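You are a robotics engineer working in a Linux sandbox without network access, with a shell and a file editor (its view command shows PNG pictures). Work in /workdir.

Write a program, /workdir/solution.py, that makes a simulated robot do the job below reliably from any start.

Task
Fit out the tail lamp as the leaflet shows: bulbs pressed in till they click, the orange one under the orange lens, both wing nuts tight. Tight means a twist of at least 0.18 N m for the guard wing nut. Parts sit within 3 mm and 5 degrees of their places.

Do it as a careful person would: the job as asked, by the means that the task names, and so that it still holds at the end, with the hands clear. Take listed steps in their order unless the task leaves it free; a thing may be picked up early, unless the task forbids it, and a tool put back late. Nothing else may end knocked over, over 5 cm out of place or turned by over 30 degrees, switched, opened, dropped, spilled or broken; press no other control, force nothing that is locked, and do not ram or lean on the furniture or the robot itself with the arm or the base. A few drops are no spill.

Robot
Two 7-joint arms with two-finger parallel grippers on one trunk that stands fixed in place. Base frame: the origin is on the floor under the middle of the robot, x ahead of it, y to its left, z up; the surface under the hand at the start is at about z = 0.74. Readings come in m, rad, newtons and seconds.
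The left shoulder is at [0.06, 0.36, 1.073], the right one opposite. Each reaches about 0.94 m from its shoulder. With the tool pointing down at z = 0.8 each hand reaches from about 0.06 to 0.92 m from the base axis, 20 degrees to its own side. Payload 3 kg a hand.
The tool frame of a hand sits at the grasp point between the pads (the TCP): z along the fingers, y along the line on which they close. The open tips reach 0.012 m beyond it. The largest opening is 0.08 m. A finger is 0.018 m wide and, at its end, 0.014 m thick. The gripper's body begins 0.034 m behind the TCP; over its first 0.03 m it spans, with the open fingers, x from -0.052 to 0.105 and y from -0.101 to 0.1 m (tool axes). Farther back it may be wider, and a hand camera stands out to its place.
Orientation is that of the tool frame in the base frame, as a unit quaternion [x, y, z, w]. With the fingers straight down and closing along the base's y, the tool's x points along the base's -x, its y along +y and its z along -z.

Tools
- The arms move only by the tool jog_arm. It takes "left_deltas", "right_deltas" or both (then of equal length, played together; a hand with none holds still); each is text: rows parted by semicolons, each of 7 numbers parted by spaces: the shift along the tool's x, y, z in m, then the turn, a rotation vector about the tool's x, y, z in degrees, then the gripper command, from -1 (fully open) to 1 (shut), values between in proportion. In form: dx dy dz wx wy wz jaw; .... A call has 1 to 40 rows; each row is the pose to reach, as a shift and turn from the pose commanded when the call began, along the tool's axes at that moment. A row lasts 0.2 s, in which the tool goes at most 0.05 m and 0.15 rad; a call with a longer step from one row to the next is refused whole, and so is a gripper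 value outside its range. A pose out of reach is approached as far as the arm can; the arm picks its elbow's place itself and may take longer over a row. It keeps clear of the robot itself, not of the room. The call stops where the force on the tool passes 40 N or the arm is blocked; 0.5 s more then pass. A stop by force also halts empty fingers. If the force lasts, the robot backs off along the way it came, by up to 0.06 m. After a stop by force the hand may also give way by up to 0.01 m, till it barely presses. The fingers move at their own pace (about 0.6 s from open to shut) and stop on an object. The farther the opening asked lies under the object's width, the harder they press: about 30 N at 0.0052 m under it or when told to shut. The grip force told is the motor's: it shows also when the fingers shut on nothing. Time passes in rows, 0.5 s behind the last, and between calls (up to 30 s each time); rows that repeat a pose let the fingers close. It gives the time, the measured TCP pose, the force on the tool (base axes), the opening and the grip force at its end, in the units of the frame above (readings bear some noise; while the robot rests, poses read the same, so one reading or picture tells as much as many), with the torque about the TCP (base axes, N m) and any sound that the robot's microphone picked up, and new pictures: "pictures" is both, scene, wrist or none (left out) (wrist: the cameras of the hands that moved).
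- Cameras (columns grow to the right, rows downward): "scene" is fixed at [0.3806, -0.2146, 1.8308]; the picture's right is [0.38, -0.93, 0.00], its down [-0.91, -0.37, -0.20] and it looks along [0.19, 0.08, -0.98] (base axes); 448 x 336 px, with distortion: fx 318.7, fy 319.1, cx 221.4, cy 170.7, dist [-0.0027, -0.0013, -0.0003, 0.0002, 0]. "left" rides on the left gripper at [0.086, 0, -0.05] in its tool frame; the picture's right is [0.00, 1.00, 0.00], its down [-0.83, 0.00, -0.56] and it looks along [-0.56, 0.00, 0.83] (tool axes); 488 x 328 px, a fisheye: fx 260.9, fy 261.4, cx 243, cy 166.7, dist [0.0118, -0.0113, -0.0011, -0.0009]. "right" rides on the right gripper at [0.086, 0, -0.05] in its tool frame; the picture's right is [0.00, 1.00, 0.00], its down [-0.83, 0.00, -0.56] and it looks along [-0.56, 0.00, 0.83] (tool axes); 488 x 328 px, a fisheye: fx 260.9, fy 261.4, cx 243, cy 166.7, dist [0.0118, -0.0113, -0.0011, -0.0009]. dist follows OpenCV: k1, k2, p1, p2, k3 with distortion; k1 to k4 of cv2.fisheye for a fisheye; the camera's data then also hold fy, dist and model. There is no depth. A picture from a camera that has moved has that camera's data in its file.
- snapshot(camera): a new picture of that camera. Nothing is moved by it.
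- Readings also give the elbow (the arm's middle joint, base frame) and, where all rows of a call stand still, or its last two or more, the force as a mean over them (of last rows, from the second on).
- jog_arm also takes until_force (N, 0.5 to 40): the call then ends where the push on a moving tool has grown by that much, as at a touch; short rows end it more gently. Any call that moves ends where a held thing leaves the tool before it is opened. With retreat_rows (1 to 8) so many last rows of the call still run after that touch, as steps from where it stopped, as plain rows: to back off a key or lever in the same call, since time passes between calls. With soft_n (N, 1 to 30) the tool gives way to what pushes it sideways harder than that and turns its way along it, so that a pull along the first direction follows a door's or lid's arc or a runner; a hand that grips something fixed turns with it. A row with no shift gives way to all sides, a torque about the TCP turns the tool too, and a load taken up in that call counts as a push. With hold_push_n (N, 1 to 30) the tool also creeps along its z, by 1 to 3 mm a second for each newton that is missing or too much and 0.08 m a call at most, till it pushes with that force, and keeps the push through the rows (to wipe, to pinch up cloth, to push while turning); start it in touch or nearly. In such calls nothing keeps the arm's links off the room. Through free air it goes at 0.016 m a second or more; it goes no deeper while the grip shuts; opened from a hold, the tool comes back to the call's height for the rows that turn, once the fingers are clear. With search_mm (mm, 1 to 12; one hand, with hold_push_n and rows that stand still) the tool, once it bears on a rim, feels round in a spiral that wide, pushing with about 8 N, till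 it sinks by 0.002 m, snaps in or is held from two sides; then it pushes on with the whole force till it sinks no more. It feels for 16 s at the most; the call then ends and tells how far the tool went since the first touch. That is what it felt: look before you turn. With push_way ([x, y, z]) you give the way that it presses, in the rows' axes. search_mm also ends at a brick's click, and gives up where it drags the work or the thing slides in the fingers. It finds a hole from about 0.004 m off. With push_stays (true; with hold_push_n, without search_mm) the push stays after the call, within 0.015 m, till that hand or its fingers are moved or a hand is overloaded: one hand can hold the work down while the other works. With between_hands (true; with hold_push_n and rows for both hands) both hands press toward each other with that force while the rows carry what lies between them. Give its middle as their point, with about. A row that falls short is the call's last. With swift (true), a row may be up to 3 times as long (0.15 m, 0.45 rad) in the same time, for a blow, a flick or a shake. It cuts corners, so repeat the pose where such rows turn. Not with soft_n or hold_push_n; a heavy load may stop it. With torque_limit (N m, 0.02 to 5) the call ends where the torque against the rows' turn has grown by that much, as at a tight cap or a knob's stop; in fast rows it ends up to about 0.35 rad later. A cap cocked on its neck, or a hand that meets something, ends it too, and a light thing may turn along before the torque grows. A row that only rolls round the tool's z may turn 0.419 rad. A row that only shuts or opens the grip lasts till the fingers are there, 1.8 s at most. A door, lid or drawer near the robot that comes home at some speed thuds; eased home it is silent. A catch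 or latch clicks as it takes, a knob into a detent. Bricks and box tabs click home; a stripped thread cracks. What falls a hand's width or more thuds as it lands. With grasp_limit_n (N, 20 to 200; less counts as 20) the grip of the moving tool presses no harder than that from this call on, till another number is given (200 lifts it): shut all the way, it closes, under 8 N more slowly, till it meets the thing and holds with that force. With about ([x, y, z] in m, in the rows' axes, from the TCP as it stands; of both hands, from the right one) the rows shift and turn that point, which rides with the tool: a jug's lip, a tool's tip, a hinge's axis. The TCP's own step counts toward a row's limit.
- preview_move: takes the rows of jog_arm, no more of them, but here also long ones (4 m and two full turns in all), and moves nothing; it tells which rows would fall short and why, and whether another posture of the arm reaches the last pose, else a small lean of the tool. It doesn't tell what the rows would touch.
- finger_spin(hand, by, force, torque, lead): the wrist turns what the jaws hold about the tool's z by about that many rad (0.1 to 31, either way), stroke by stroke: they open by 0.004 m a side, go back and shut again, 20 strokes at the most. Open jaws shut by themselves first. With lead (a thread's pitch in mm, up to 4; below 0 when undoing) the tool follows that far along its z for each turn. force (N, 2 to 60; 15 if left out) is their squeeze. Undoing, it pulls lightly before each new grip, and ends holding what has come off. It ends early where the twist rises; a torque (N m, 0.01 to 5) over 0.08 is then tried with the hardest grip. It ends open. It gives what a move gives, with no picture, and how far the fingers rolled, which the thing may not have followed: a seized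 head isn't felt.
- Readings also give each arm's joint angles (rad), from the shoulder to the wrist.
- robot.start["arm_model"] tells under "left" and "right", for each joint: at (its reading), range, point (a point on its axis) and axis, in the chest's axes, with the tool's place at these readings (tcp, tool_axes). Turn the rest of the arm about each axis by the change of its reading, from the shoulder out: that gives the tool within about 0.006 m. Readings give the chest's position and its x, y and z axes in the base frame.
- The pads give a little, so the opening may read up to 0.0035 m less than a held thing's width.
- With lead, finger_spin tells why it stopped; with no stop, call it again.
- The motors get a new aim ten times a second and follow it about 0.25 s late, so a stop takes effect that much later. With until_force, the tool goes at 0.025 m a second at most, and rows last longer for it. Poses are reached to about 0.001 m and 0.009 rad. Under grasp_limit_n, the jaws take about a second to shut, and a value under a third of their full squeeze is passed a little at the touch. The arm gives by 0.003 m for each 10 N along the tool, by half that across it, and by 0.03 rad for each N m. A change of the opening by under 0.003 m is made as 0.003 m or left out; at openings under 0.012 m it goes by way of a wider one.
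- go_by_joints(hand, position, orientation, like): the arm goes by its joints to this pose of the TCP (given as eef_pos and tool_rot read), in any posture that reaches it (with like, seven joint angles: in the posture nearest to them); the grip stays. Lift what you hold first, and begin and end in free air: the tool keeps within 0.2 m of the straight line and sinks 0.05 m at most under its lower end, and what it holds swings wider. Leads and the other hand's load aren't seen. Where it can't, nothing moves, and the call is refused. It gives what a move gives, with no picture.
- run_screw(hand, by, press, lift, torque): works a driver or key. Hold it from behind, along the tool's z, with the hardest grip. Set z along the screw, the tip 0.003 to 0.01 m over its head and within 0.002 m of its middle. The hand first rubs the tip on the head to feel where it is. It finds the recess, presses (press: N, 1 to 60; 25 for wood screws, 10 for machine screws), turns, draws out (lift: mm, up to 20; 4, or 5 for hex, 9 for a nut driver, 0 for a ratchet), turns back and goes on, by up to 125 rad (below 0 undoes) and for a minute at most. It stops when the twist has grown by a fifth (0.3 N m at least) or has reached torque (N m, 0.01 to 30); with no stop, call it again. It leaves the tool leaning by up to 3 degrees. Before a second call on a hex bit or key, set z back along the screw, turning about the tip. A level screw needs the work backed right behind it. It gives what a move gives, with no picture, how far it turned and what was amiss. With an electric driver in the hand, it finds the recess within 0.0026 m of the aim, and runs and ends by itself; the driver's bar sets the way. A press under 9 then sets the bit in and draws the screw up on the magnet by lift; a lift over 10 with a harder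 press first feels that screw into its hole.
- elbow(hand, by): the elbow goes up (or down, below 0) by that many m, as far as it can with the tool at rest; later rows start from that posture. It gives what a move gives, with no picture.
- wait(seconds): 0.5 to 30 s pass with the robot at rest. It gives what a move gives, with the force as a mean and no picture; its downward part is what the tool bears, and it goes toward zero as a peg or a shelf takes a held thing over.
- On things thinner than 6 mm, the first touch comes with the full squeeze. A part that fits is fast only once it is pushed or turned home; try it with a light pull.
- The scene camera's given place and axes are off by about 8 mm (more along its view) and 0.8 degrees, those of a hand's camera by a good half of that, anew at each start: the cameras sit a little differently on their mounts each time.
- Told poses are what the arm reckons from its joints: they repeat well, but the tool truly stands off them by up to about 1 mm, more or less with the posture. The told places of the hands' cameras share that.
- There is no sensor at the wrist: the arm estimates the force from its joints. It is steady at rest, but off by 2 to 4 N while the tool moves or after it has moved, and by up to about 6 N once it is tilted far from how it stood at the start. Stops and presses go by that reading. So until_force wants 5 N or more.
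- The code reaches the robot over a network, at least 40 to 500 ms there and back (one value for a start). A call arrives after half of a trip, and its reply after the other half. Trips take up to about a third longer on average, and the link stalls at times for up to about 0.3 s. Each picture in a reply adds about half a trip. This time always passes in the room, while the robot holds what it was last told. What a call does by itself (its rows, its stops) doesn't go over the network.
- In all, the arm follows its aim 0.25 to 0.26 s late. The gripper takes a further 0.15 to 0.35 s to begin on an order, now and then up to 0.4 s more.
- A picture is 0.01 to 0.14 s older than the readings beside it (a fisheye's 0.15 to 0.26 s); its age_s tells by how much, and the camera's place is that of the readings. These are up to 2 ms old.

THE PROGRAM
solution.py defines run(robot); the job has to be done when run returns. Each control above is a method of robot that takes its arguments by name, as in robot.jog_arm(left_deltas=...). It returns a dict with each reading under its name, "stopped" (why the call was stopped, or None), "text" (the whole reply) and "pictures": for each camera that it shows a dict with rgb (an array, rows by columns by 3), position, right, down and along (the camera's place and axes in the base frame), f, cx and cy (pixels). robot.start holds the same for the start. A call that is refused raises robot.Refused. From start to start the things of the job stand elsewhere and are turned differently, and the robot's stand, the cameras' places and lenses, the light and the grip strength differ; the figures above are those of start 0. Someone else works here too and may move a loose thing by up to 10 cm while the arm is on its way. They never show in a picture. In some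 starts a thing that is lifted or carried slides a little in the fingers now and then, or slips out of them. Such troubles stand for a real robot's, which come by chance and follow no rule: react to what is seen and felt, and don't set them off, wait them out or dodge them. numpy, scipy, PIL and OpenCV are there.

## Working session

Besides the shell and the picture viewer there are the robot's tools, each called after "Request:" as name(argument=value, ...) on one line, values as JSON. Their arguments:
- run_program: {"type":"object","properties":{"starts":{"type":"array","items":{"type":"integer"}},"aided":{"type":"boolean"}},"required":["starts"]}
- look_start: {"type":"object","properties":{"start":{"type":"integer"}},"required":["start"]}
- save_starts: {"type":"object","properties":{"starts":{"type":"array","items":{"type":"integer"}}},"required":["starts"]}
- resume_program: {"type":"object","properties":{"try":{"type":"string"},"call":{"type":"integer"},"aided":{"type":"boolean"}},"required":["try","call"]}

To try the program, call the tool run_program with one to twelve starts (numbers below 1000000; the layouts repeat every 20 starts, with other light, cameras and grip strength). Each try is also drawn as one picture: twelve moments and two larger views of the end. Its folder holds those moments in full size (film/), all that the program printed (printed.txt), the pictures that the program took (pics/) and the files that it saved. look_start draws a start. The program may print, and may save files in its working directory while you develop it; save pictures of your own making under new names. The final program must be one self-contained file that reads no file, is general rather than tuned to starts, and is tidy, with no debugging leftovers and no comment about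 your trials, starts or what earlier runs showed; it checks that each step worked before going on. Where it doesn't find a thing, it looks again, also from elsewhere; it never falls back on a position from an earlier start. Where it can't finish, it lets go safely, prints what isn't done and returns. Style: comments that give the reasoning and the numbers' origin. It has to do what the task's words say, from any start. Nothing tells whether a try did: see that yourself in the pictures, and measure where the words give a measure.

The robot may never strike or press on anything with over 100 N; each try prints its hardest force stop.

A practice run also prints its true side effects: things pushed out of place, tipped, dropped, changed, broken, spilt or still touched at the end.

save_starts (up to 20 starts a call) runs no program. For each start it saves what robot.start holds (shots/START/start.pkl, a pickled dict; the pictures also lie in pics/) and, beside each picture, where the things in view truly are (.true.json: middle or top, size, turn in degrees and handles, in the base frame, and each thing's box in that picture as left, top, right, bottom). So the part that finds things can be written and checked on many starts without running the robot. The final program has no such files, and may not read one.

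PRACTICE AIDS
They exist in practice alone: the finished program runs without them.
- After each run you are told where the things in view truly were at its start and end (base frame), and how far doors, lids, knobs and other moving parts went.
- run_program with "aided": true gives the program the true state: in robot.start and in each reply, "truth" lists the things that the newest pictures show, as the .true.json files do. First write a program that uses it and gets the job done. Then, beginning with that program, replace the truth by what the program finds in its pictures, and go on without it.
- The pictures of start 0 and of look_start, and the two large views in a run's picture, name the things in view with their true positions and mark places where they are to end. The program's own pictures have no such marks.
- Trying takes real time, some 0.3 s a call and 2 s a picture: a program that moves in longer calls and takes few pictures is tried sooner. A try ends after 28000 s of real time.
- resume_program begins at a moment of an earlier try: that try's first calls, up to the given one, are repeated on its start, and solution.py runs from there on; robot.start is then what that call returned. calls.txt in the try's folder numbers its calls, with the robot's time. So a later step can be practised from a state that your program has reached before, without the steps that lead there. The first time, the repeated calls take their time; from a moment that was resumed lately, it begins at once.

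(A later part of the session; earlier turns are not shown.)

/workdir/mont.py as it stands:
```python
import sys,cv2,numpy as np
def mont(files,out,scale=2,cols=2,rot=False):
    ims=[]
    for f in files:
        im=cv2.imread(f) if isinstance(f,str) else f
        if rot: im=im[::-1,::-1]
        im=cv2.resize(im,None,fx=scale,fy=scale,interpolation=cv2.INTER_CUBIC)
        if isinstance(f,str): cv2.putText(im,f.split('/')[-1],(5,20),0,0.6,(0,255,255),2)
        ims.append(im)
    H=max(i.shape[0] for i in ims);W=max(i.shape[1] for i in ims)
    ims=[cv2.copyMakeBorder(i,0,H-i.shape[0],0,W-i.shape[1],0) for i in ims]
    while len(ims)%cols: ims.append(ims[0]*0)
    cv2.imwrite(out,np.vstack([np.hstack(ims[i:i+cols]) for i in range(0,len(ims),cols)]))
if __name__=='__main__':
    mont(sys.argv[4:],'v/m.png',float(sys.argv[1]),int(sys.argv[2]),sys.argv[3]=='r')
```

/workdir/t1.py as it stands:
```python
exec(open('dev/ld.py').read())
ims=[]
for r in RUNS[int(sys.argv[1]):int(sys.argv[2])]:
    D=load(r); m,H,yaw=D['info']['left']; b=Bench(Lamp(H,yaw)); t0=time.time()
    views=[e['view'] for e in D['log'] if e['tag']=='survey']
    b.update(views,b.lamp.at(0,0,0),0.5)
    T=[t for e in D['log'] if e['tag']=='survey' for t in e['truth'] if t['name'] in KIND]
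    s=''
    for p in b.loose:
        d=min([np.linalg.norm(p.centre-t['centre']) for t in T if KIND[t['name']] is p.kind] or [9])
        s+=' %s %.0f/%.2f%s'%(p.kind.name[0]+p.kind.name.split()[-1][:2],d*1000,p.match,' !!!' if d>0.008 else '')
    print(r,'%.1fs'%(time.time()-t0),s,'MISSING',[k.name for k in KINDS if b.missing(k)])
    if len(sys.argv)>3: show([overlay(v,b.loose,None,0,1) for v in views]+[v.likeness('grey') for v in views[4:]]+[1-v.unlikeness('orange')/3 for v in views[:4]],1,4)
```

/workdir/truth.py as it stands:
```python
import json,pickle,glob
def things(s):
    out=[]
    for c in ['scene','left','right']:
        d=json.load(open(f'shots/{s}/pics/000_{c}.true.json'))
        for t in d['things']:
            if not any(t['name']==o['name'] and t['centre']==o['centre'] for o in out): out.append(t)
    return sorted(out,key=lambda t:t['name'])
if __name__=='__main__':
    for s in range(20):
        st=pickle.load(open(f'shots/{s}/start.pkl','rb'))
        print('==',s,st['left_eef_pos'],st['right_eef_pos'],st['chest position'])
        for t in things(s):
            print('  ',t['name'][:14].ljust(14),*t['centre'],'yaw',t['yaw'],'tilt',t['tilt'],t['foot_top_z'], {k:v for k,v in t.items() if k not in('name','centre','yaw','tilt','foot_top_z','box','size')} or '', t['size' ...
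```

```bash
cd /workdir && cat src/d_lamp.py src/e_bench.py
```

```text
# ------------------------------------------------------------------------------------------------
# Finding the lamp, and with it the true seat of each hand camera
# ------------------------------------------------------------------------------------------------

TABLE_Z, BOARD_Z = 0.740, 0.752
SOCKET_Z = 0.7736  # top of the four pale socket discs, 22 mm across


def find_socket_row(view):
    """The lamp's middle and yaw: four pale discs in a row, each in a black well. None if not seen."""
    points = grid(np.array([0.6, 0.0, SOCKET_Z]), 0.24, 0.42, 2 * MM)
    seen = view.sample(np.ones(view.rgb.shape[:2], np.float32), points) > 0.99
    light = np.log(view.sample(view.rgb.mean(2), points) + 8)
    radius = np.hypot(*np.mgrid[-12:13, -12:13]) * 2 * MM
    disc, well = radius <= 10 * MM, (radius >= 15 * MM) & (radius <= 24 * MM)
    brightest_well = cv2.dilate(light, well.astype(np.uint8))
    contrast = cv2.filter2D(light, -1, disc / disc.sum()) - brightest_well
    contrast = cv2.dilate(np.clip(contrast, 0, 0.5) * seen, np.ones((3, 3), np.uint8))
    best = (0.0, None, None)
    for yaw in range(-30, 31):
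        total = sum(np.roll(contrast, np.round(-y * way(yaw + 90)[:2] / (2 * MM)).astype(int), (0, 1))
                    for y in SOCKET_YS)
        total = cv2.GaussianBlur(total, (0, 0), 1.0)
        if total.max() > best[0]:
            best = (total.max(), points[np.unravel_index(total.argmax(), total.shape)], yaw)
    return best[1:] if best[0] > 1.6 else None


def socket_pixel(view, guess):
    """Where the socket disc near the guess shows in the picture; None unless it is seen whole."""
    step = 0.25 * MM
    for half in (0.028, 0.018):
        points = grid(guess, half, half, step)
        grey = view.sample(view.rgb.mean(2), points)
        pale = grey > (np.percentile(grey, 92) + np.percentile(grey, 30)) / 2
        outlines = cv2.findContours(pale.astype(np.uint8), cv2.RETR_EXTERNAL, cv2.CHAIN_APPROX_NONE)[0]
        discs = []
        for outline in outlines:
            radius = cv2.minEnclosingCircle(outline)[1]
            if 9 * MM < radius * step < 14 * MM and cv2.contourArea(outline) > 0.88 * np.pi * radius ** 2:
                discs.append(cv2.moments(outline))
        if len(discs) != 1:
            return None
        guess = points[0, 0] + np.array([discs[0]["m01"], discs[0]["m10"], 0]) / discs[0]["m00"] * step
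    return view.pixels(guess)


def calibrate(views, middle, yaw):
    """Fits a camera's mount and the lamp's place to the socket discs, as seen from several sides.

    The mount's told place is off by millimetres, while the fits of this job leave about one.
    """
    seen = [(view, y, socket_pixel(view, middle + y * way(yaw + 90))) for view in views for y in SOCKET_YS]
    seen = [s for s in seen if s[2] is not None]

    def misses(q):
        for view in views:
            view.set_mount(q[:6])
        errors = [view.pixels(at_height(q[6:8], SOCKET_Z) + y * way(q[8] + 90)) - uv for view, y, uv in seen]
        return np.concatenate(errors + [q[:3] / 0.025, q[3:6] / 0.05])  # a weak pull to the told mount

    fit = least_squares(misses, np.r_[np.zeros(6), middle[:2], yaw], x_scale=[MM] * 8 + [0.1],
                        loss="soft_l1", f_scale=0.4)
    if len(seen) < 2 * len(views) or np.median(np.abs(misses(fit.x))) > 0.5:
        raise Trouble("the sockets were not seen well enough to place the camera")
    return fit.x[:6], at_height(fit.x[6:8], SOCKET_Z), fit.x[8]


@dataclass
class Lamp:
    """The lamp's frame, with its origin on the floor under the middle of the socket row."""
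    middle: np.ndarray
    yaw: float

    @property
    def axes(self):
        return turn(Z, self.yaw)

    def at(self, x, y, z):
        return at_height(self.middle, 0) + self.axes @ [x, y, z]

    def place(self, blocks):
        return [b.placed(self.at(0, 0, 0), self.axes) for b in blocks]


# ------------------------------------------------------------------------------------------------
# The bench: what is fixed round the lamp, and where the parts were last seen
# ------------------------------------------------------------------------------------------------

# Blocks in the lamp's frame (x away from the robot, y to its left, z from the floor).
TABLE = block((-900, 900), (-900, 900), (700, 740))
BOARD = block((-58.5, 260), (-398, 398), (740, 752))
HOUSING = block((-45, 45), (-191, 191), (752, 790), 12)
LABEL_STRIP = block((-57, 46), (-193, 193), (752, 755))
GROMMET = block((-9, 9), (185, 204), (755, 780))
STUDS = [block((-3, 3), (y - 3, y + 3), (790, 812), 3) for y in (STUD_Y / MM, -STUD_Y / MM)]
HOLDERS = [block((x - 9, x + 9), (y - 14, y + 14), (752, 764)) for x in (-13, 46.5) for y in (249.5, 309)]
PEGS = [block((119, 124), (y - 2.5, y + 2.5), (752, 760), 2.5) for y in (249, 314)]
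LEAFLET = block((-2, 10), (-213, 213), (0, 310)).placed(np.array([0.283, 0, TABLE_Z]), turn(Y, 30))

GOOD_MATCH = 0.5  # right fits come to 0.6 to 0.95, wrong ones to under 0.45


class Bench:
    def __init__(self, lamp):
        self.lamp = lamp
        self.loose, self.fitted = [], []
        self.ground = lamp.place([TABLE, BOARD])
        self.fixed = lamp.place([*HOLDERS, *PEGS, LEAFLET])

    def surface(self, points):
        """The height of the table or the board under these points."""
        return np.where(self.ground[1].distance(np.asarray(points) * [1, 1, 0] + Z * 0.746) < 0, BOARD_Z, TABLE_Z)

    def lamp_blocks(self):
        return self.lamp.place([HOUSING, LABEL_STRIP, GROMMET, *STUDS]) + [b for p in self.fitted for b in p.blocks]

    def obstacles(self, but=()):
        return self.fixed + self.lamp_blocks() + [b for p in self.loose if p not in but for b in p.blocks]

    def missing(self, kind):
        return kind.count - sum(p.kind is kind for p in self.loose + self.fitted)

    def update(self, views, middle, half):
        """Brings what is known of the loose parts up to date, in a square round this point."""
        for view in views:
            view.hide([b.grown(2 * MM) for b in self.lamp_blocks() + self.fixed[-1:]])
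        for part in sorted(self.loose, key=lambda p: KINDS.index(p.kind)):
            clear = best_views(part, views)
            if clear and np.abs(part.centre - middle)[:2].max() < half:
                self.loose.remove(part)
                fresh = settle(part, clear)
                if not self.accept(fresh, clear):
                    continue
                part = fresh
            cover(part, views)
        for kind in KINDS:
            for guess in self.guesses(kind, views, middle, half + 0.1) if self.missing(kind) else ():
                clear = best_views(guess, views)
                if self.missing(kind) and clear and guess.filled(clear) > -0.5:
                    part = settle(guess, clear)
                    if self.accept(part, clear):
                        cover(part, views)

    def accept(self, part, views):
        """Takes the part as seen, if it fits the pictures and lies on the bench, not in or over it."""
        lowest = min(b.skin(0.02)[:, 2].min() for b in part.blocks)
        if part.match > GOOD_MATCH and part.filled(views) > -0.1 and TABLE_Z - 0.008 < lowest < BOARD_Z + 0.02:
            self.loose.append(part)
        return part in self.loose

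    def guesses(self, kind, views, middle, half, step=2.5 * MM):
        """Likely poses of this kind: where its shape from above best fits a map of its colour."""
        points = grid(at_height(middle, 0), min(half, 0.32), half, step)
        points[..., 2] = self.surface(points)
        shown = kind.rests[0][1] + np.vstack([corners for corners, _ in kind.pieces])[:, 2].mean() * kind.rests[0][0][2, 2]
        colour = np.array([view.sample(view.likeness(kind.colour), points + Z * shown) for view in views])
        evidence = colour.sum(0) / np.maximum(1, (colour != 0).sum(0)).astype(np.float32)
        poses = [(turn(Z, yaw) @ axes, height) for axes, height in kind.rests for yaw in kind.yaws]
        reach = int(max(np.linalg.norm(corners, axis=1).max() for corners, _ in kind.pieces) / step) + 4
        scores = []
        for axes, _ in poses:
            shape = Part(kind, np.zeros(3), axes).draw((2 * reach + 1,) * 2, lambda p: p[:, 1::-1] / step + reach)
            rim = cv2.dilate(shape, np.ones((7, 7), np.uint8)) - cv2.dilate(shape, np.ones((3, 3), np.uint8))
            template = 0.7 * shape / shape.sum() - 0.3 * rim / rim.sum()
            scores.append(cv2.filter2D(evidence, -1, template, borderType=cv2.BORDER_CONSTANT))
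        score, which = np.max(scores, 0), np.argmax(scores, 0)
        for _ in range(12):
            cell = np.unravel_index(score.argmax(), score.shape)
            if score[cell] < 0.0:
                return
            axes, height = poses[which[cell]]
            yield Part(kind, points[cell] + Z * height, axes)
            score[np.linalg.norm(points - points[cell], axis=-1) < 0.6 * reach * step] = -1


def best_views(part, views):
    """The two nearest views that show most of the part."""
    enough = 0.45 if part.kind is GUARD else 0.7
    clear = [view for view in views if part.visible(view) > enough]
    return sorted(clear, key=lambda view: np.linalg.norm(view.place - part.centre))[:2]


def cover(part, views):
    """Hides a part that is accounted for, so that it isn't taken for something else."""
    for view in views:
        if part.visible(view) > 0:
            view.hidden |= cv2.dilate(part.silhouette(view), np.ones((3, 3), np.uint8))
```

```bash
cd /workdir && cat dev/ld.py dev/t1.py dev/collect.py dev/truth.py; ls runs | tail -40
```

```text
import pickle,glob,sys,time,numpy as np
sys.path.insert(0,'/workdir')
from mont import mont
np.set_printoptions(precision=3,suppress=True,linewidth=200)
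for _f in sorted(glob.glob('/workdir/src/*.py')): exec(compile(open(_f).read(),_f,'exec'))
RUNS=['018_start%d'%s for s in (2,3,4,6,7,9,10,11,16,17,18,19)]+['017_start%d'%s for s in (1,5,12,15)]
def load(run,mask=True):
    D=pickle.load(open(f'/workdir/runs/{run}/data.pkl','rb'))
    for hand in ('left','right'):
        m,H,yaw=D['info'][hand]; es=[e for e in D['log'] if e['hand']==hand]
        for e in es: e['view']=View(e['pic'],m,np.ones(3))
        P=np.concatenate([grid(at_height(H,0.79)+y*way(yaw+90),0.03,0.006,0.002) for y in (-0.084,0,0.084)])
        x=np.concatenate([e['view'].sample(e['view'].rgb,P).reshape(-1,3) for e in es if e['tag']=='cal']); x=x[x.min(1)>1]
        w=x[(x[:,1]<np.percentile(x[:,1],80))].mean(0); D['grey_'+hand]=w
        for e in es:
            e['view'].calibrate(m,w)
            if mask: e['view'].hide([b.grown(0.002).placed(e['tcp'],e['axes']) for b in finger_blocks(e['width'])+BODY_BLOCKS[:1]])
    return D
def show(ims,scale=1,cols=4,out='v/m.png'):
    o=[]
    for im in ims:
        im=np.asarray(im)
        if im.ndim==2: im=np.dstack([np.clip(im*127+127,0,255)]*3)
        o.append(np.ascontiguousarray(np.clip(im,0,255).astype(np.uint8)[...,::-1]))
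    mont(o,out,scale,cols)
def alltruth(D):
    out=[]
    for e in D['log']:
        for t in e['truth'] or []:
            if not any(o['name']==t['name'] and np.linalg.norm(np.subtract(o['centre'],t['centre']))<0.01 for o in out): out.append(t)
    return out
def crop(v,im,c,half=48):
    uv=v.pixels(np.array(c)); return cv2.getRectSubPix(np.asarray(im,np.float32),(2*half,2*half),(float(uv[0]),float(uv[1])))
def overlay(v,parts,c=None,half=48,k=3,im=None):
    im=v.rgb*1.25 if im is None else np.dstack([im*127+127]*3)
    if c is None: o=np.zeros(2); big=im
    else:
        o=np.round(v.pixels(np.array(c)))-half; big=cv2.getRectSubPix(im.astype(np.float32),(2*half,2*half),(float(o[0]+half-0.5),float(o[1]+half-0.5)))
    big=np.clip(cv2.resize(big,None,fx=k,fy=k,interpolation=cv2.INTER_CUBIC),0,255).astype(np.uint8)
    for p in parts:
        for u in (v.pixels(p.outline(v)[0])-o+0.5)*k-0.5: cv2.circle(big,tuple(int(x) for x in np.round(u)),1 if k>1 else 0,(0,255,255),-1)
    return big
KIND={'clear bulb':CLEAR_BULB,'orange bulb':ORANGE_BULB,'reflector bowl':BOWL,'guard wing nut':NUT,'red lens':RED_LENS,'orange lens':ORANGE_LENS,'white lens':WHITE_LENS,'lamp guard':GUARD}
def closeups(D,word):
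    es=[e for e in D['log'] if e['tag'][0]=='close' and word in e['tag'][1]]
    return [(es[i]['tag'][1],np.array(es[i]['tag'][2]),[es[i]['view'],es[i+1]['view']],es[i]) for i in range(0,len(es),2)]
import pickle, time
def run(robot):
    readings=dict(robot.start); L=Hand(robot,readings,'left'); R=Hand(robot,readings,'right')
    log=[]; t0=time.time(); truth={}
    def look(h,tag):
        r=robot.snapshot(camera=h.name); pic=r['pictures'][h.name]
        for t in r.get('truth') or []: truth[(t['name'],tuple(np.round(t['centre'],2)))]=t
        log.append(dict(tag=tag,hand=h.name,pic=pic,tcp=h.tcp,axes=h.axes,width=h.width,truth=r.get('truth'),time=readings['time']))
        return View(pic,h.mount,h.tcp,h.axes,h.width)
    def go(h,pose):
        s=h.play(h.steps([pose])+[pose]); e=np.linalg.norm(h.tcp-pose[0])
        if s or e>0.002: print('  move',h.name,s,round(e,4))
    def aim(h,p,d,yaw,pitch): return sighting(p,d,turn(Z,yaw)@turn(Y,pitch)@DOWN)
    park=lambda h:(np.array([0.42,0.42*h.side,1.0]),DOWN)
    go(R,park(R))
    go(L,aim(L,np.array([0.6,0.0,0.77]),0.32,0,15)); v=look(L,'first'); H,yaw=find_socket_row(v); print('row',H,yaw)
    info={}
    for h in (L,R):
        views=[v] if h is L else []; s=h.side
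        for y,d,a,t in ((0.11,0.2,0,30),(0.09,0.17,-90,5),(-0.08,0.2,0,0),(0.0,0.17,80,5))if h is L else ((0.11,0.2,0,30),(0.09,0.17,-90,5),(-0.08,0.2,0,0),(0.0,0.17,80,5),(0,0.3,0,15)):
            c=H+Y*y*s; go(h,aim(h,c,d,a*s,t)); views.append(look(h,'cal'))
        try:
            h.mount,Hh,yh=calibrate(views,H,yaw); print(h.name,np.round(h.mount*1000,1),np.round(Hh,4),round(yh,2)); info[h.name]=(h.mount,Hh,yh)
        except Trouble as e: print(e)
        for dx,dy,t in ((0.0,0.27,20),(0.14,0.29,5),(-0.08,0.06,20),(0.15,0.05,0)) if h is L else ((0.15,-0.03,0),(0.12,-0.32,5),(-0.03,-0.32,20)):
            go(h,aim(h,at_height(H,0.75)+[dx,dy,0],0.28,0,t)); look(h,'survey')
        for t in list(truth.values()):
            if any(k in t['name'] for k in (('bulb','nut') if h is L else ('bowl',))):
                c=np.array(t['centre']); az=h.outward(c); far=level_distance(c,h.shoulder)>0.76
                pair=(-45,45) if not hasattr(h,'flip') or not h.flip else (45,-45); h.flip=not getattr(h,'flip',False)
                for a in pair:
                    go(h,sighting(c,0.17 if far else 0.15,tool(az+a,12 if far else 0,az))); look(h,('close',t['name'],t['centre']))
        go(h,(h.tcp+Z*0.05,h.axes)); go(h,park(h))
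    for row in ('0.01 0 0 0 0 20 -1','0 0 0.01 0 0 -20 -1','0 0 0 1 0 20 -1'):
        try: robot.jog_arm(right_deltas=row); print('ok',row)
        except robot.Refused as e: print('refused',row,e)
    pickle.dump(dict(log=log,info=info,H=H),open('data.pkl','wb'))
    print('real',round(time.time()-t0),'robot',readings['time'],time.strftime('%H:%M:%S'))
002_start1
003_start0
004_start0
005_start0
006_start0
007_start0
008_start0
009_start0
010_start0
011_start0
012_start0
013_start0
014_start0
015_start0
016_start0
017_start1
017_start12
017_start15
017_start5
018_start10
018_start11
018_start16
018_start17
018_start18
018_start19
018_start2
018_start3
018_start4
018_start6
018_start7
018_start9cat: dev/t1.py: No such file or directory
cat: dev/truth.py: No such file or directory
```

```bash
cd /workdir && cat t1.py t2.py truth.py mont.py; cat dev/base1.py; ls runs/014_start0 runs/014_start0/*; cat runs/014_start0/calls.txt | head -80
```

```text
exec(open('dev/ld.py').read())
ims=[]
for r in RUNS[int(sys.argv[1]):int(sys.argv[2])]:
    D=load(r); m,H,yaw=D['info']['left']; b=Bench(Lamp(H,yaw)); t0=time.time()
    views=[e['view'] for e in D['log'] if e['tag']=='survey']
    b.update(views,b.lamp.at(0,0,0),0.5)
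    T=[t for e in D['log'] if e['tag']=='survey' for t in e['truth'] if t['name'] in KIND]
    s=''
    for p in b.loose:
        d=min([np.linalg.norm(p.centre-t['centre']) for t in T if KIND[t['name']] is p.kind] or [9])
        s+=' %s %.0f/%.2f%s'%(p.kind.name[0]+p.kind.name.split()[-1][:2],d*1000,p.match,' !!!' if d>0.008 else '')
    print(r,'%.1fs'%(time.time()-t0),s,'MISSING',[k.name for k in KINDS if b.missing(k)])
    if len(sys.argv)>3: show([overlay(v,b.loose,None,0,1) for v in views]+[v.likeness('grey') for v in views[4:]]+[1-v.unlikeness('orange')/3 for v in views[:4]],1,4)
exec(open('dev/ld.py').read())
ims=[]
for r in ('018_start6','017_start12'):
    D=load(r); m,H,yaw=D['info']['left']; b=Bench(Lamp(H,yaw))
    views=[e['view'] for e in D['log'] if e['tag']=='survey']
    acc=b.accept
    def a(p,v):
        ok=acc(p,v)
        if 'bulb' in p.kind.name: print(p.kind.name,p.centre,'%.2f %.2f'%(p.match,p.filled(v)),ok,len(v))
        return ok
    b.accept=a
    b.update(views,b.lamp.at(0,0,0),0.5)
    print([(t['name'],t['centre']) for t in alltruth(D) if 'bulb' in t['name']])
    ims+=[overlay(v,b.loose,None,0,1) for v in views]+[views[0].likeness('orange and grey')]
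show(ims,1,4)
import json,pickle,glob
def things(s):
    out=[]
    for c in ['scene','left','right']:
        d=json.load(open(f'shots/{s}/pics/000_{c}.true.json'))
        for t in d['things']:
            if not any(t['name']==o['name'] and t['centre']==o['centre'] for o in out): out.append(t)
    return sorted(out,key=lambda t:t['name'])
if __name__=='__main__':
    for s in range(20):
        st=pickle.load(open(f'shots/{s}/start.pkl','rb'))
        print('==',s,st['left_eef_pos'],st['right_eef_pos'],st['chest position'])
        for t in things(s):
            print('  ',t['name'][:14].ljust(14),*t['centre'],'yaw',t['yaw'],'tilt',t['tilt'],t['foot_top_z'], {k:v for k,v in t.items() if k not in('name','centre','yaw','tilt','foot_top_z','box','size')} or '', t['size'] if 'hous' in t['name'] else '')
import sys,cv2,numpy as np
def mont(files,out,scale=2,cols=2,rot=False):
    ims=[]
    for f in files:
        im=cv2.imread(f) if isinstance(f,str) else f
        if rot: im=im[::-1,::-1]
        im=cv2.resize(im,None,fx=scale,fy=scale,interpolation=cv2.INTER_CUBIC)
        if isinstance(f,str): cv2.putText(im,f.split('/')[-1],(5,20),0,0.6,(0,255,255),2)
        ims.append(im)
    H=max(i.shape[0] for i in ims);W=max(i.shape[1] for i in ims)
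    ims=[cv2.copyMakeBorder(i,0,H-i.shape[0],0,W-i.shape[1],0) for i in ims]
    while len(ims)%cols: ims.append(ims[0]*0)
    cv2.imwrite(out,np.vstack([np.hstack(ims[i:i+cols]) for i in range(0,len(ims),cols)]))
if __name__=='__main__':
    mont(sys.argv[4:],'v/m.png',float(sys.argv[1]),int(sys.argv[2]),sys.argv[3]=='r')
import numpy as np, cv2, pickle, os
from scipy.spatial.transform import Rotation as Rot
DOWN=np.diag([-1.,1.,-1.]); Z=np.array([0,0,1.])
def rz(d): return Rot.from_euler('z',d,degrees=True).as_matrix()
def ry(d): return Rot.from_euler('y',d,degrees=True).as_matrix()
def rx(d): return Rot.from_euler('x',d,degrees=True).as_matrix()
def frame(x,z):
    x=np.array(x,float);z=np.array(z,float); return np.column_stack([x,np.cross(z,x),z])
def jaw(w): return float(np.clip(1-w/0.04,-1,1))
class Arm:
    def __init__(s,bot,h): s.b=bot; s.h=h; s.jaw=-1; s.side=1 if h=='left' else -1
    def get(s,k): return s.b.last[s.h+'_'+k]
    @property
    def p(s): return np.array(s.get('eef_pos'))
    @property
    def R(s): return Rot.from_quat(s.get('tool_rot')).as_matrix()
    def split(s,p,R):
        ax=np.cross(-Z,R[:,2]); n=np.linalg.norm(ax); sw=ax/max(n,1e-9)*np.arctan2(n,-R[2,2])
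        M=Rot.from_rotvec(-sw).as_matrix()@R@DOWN.T; yaw=np.degrees(np.arctan2(M[1,0],M[0,0]))
        mid=np.degrees(np.arctan2(p[1]-0.36*s.side,p[0]-0.06))-45*s.side
        return sw,(yaw-mid+180)%360-180+mid
    def rows(s,poses,jaws=None):
        p0,R0=s.p,s.R
        return ';'.join(' '.join(f'{v:.5f}' for v in [*(R0.T@(p-p0)),*Rot.from_matrix(R0.T@R).as_rotvec(degrees=True),s.jaw]) for p,R in poses)
    def jog(s,rows,**kw):
        s.b.last=s.b.r.jog_arm(**{s.h+'_deltas':rows},**kw)
        if s.b.last['stopped']: print(s.h,'stopped:',s.b.last['stopped'])
        s.note(); return s.b.last
    def note(s):
        for l in s.b.last['text'].split('\n'):
            k=l.split(':')[0]
            if k not in s.b.last and 'joints allow' not in l and l.strip(): print('   NOTE',l)
    def move(s,p,R=None,w=None,step=0.04,astep=0.13,hold=0,**kw):
        if w is not None: s.jaw=jaw(w)
        p=np.array(p,float); R=s.R if R is None else R
        while True:
            p0=s.p; (s0,y0),(s1,y1)=s.split(p0,s.R),s.split(p,R)
            n=int(max(1,np.ceil(np.linalg.norm(p-p0)/step),np.ceil((np.linalg.norm(s1-s0)+np.radians(abs(y1-y0)))/astep)))
            m=min(n,40-hold,int(170/max(abs(y1-y0)+np.degrees(np.linalg.norm(s1-s0)),1e-6)*n))
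            fr=[(i+1)/n for i in range(m)]; fr+=[fr[-1]]*hold
            s.jog(s.rows([(p0+(p-p0)*f,Rot.from_rotvec(s0+(s1-s0)*f).as_matrix()@rz(y0+(y1-y0)*f)@DOWN) for f in fr]),**kw)
            if m==n or s.b.last['stopped']: return s.b.last
    def err(s,p,R): return np.round(1000*(s.p-p),1),np.round(Rot.from_matrix(s.R@R.T).as_rotvec(degrees=True),2)
    def settle(s,p,R,tol=0.0003):
        for i in range(5):
            e=np.array(p)-s.p; w=Rot.from_matrix(R@s.R.T).as_rotvec()
            if np.linalg.norm(e)<tol and np.linalg.norm(w)<0.005: break
            s.jog(s.rows([(s.p+0.6*e,Rot.from_rotvec(0.6*w).as_matrix()@s.R)]*2))
        print('   settle',i,*s.err(p,R))
    def grip(s,w,**kw):
        s.jaw=jaw(w); s.jog(f'0 0 0 0 0 0 {s.jaw}',**kw); print(s.h,'grip',s.get('gripper_width'),s.get('finger_force'),s.get('contact_force'))
    def state(s,t=''): print(t,s.h,s.get('eef_pos'),'F',s.get('contact_force'),'T',s.get('wrist_torque'),'w',s.get('gripper_width'),s.get('finger_force'),'j7',s.get('joint angles')[6])
class Bot:
    def __init__(s,robot):
        s.r=robot; s.last=robot.start; s.n=0; s.L=Arm(s,'left'); s.Rt=Arm(s,'right')
    def snap(s,c,name=None):
        r=s.r.snapshot(camera=c); pic=r['pictures'][c]
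        pickle.dump(dict(pic=pic,last={k:v for k,v in s.last.items() if k!='pictures'},truth=r.get('truth')),open(f'{name or s.n}.pkl','wb')); s.n+=1
        s.truth=r.get('truth')
        return pic
    def tell(s,key):
        for t in s.truth or []:
            if key in t['name']: print('   TRUE',t['name'],t['centre'],t['yaw'],t['tilt'])
CAMP=np.array([0.086,0,-0.05]); CAMA=np.array([-0.5625,0,0.8268])
def view(target,dist,R):
    return np.array(target)-R@(CAMP+CAMA*dist),R
runs/014_start0/0.pkl
runs/014_start0/1.pkl
runs/014_start0/10.pkl
runs/014_start0/11.pkl
runs/014_start0/2.pkl
runs/014_start0/3.pkl
runs/014_start0/4.pkl
runs/014_start0/5.pkl
runs/014_start0/6.pkl
runs/014_start0/7.pkl
runs/014_start0/8.pkl
runs/014_start0/9.pkl
runs/014_start0/calls.txt
runs/014_start0/film.png
runs/014_start0/printed.txt
runs/014_start0/solution.py

runs/014_start0:
0.pkl
1.pkl
10.pkl
11.pkl
2.pkl
3.pkl
4.pkl
5.pkl
6.pkl
7.pkl
8.pkl
9.pkl
calls.txt
film
film.png
pics
printed.txt
solution.py

runs/014_start0/film:
00_487s.png
01_487s.png
02_513s.png
03_513s.png
04_541s.png
05_541s.png
06_570s.png
07_570s.png
08_600s.png
09_600s.png
10_618s.png
11_618s.png

runs/014_start0/pics:
460_left.json
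460_left.png
466_left.json
466_left.png
468_left.json
468_left.png
470_left.json
470_left.png
472_left.json
472_left.png
481_left.json
481_left.png
483_left.json
483_left.png
485_left.json
485_left.png
487_left.json
487_left.png
489_left.json
489_left.png
491_left.json
491_left.png
493_left.json
493_left.png
495_left.json
495_left.png
1 1.7 s jog_arm
2 6.6 s jog_arm
3 6.7 s snapshot
4 10.4 s jog_arm
5 11.7 s jog_arm
6 11.8 s snapshot
7 17.5 s jog_arm
8 19.0 s jog_arm
9 20.6 s jog_arm
10 20.8 s snapshot
11 25.3 s jog_arm
12 28.6 s jog_arm
13 30.1 s jog_arm
14 31.4 s jog_arm
15 32.6 s jog_arm
16 33.9 s jog_arm
17 35.1 s jog_arm
18 36.0 s jog_arm
19 37.6 s jog_arm
20 38.9 s jog_arm
21 40.1 s jog_arm
22 41.4 s jog_arm
23 42.6 s jog_arm
24 43.4 s jog_arm
25 44.5 s jog_arm
26 45.7 s jog_arm
27 47.0 s jog_arm
28 48.2 s jog_arm
29 49.5 s jog_arm
30 51.9 s jog_arm
31 57.3 s jog_arm
32 58.6 s jog_arm
33 59.6 s jog_arm
34 60.7 s jog_arm
35 61.7 s jog_arm
36 62.8 s jog_arm
37 63.9 s jog_arm
38 65.0 s jog_arm
39 65.1 s snapshot
40 67.8 s jog_arm
41 67.9 s snapshot
42 69.5 s jog_arm
43 70.9 s jog_arm
44 71.0 s snapshot
45 75.6 s jog_arm
46 76.7 s jog_arm
47 77.8 s jog_arm
48 78.9 s jog_arm
49 79.9 s jog_arm
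50 81.0 s jog_arm
51 81.1 s snapshot
52 85.6 s jog_arm
53 86.7 s jog_arm
54 87.7 s jog_arm
55 88.7 s jog_arm
56 89.8 s jog_arm
57 89.9 s snapshot
58 92.9 s jog_arm
59 93.9 s jog_arm
60 94.9 s jog_arm
61 96.0 s jog_arm
62 97.0 s jog_arm
63 98.1 s jog_arm
64 98.2 s snapshot
65 98.4 s snapshot
66 99.7 s jog_arm
67 99.9 s snapshot
68 100.1 s snapshot
69 101.4 s jog_arm
70 101.5 s snapshot
71 102.6 s jog_arm
72 102.8 s snapshot
73 105.6 s jog_arm
74 105.7 s snapshot
75 107.6 s jog_arm
76 107.8 s snapshot
77 113.1 s jog_arm
78 114.2 s jog_arm
79 119.5 s jog_arm
80 120.8 s jog_arm
```

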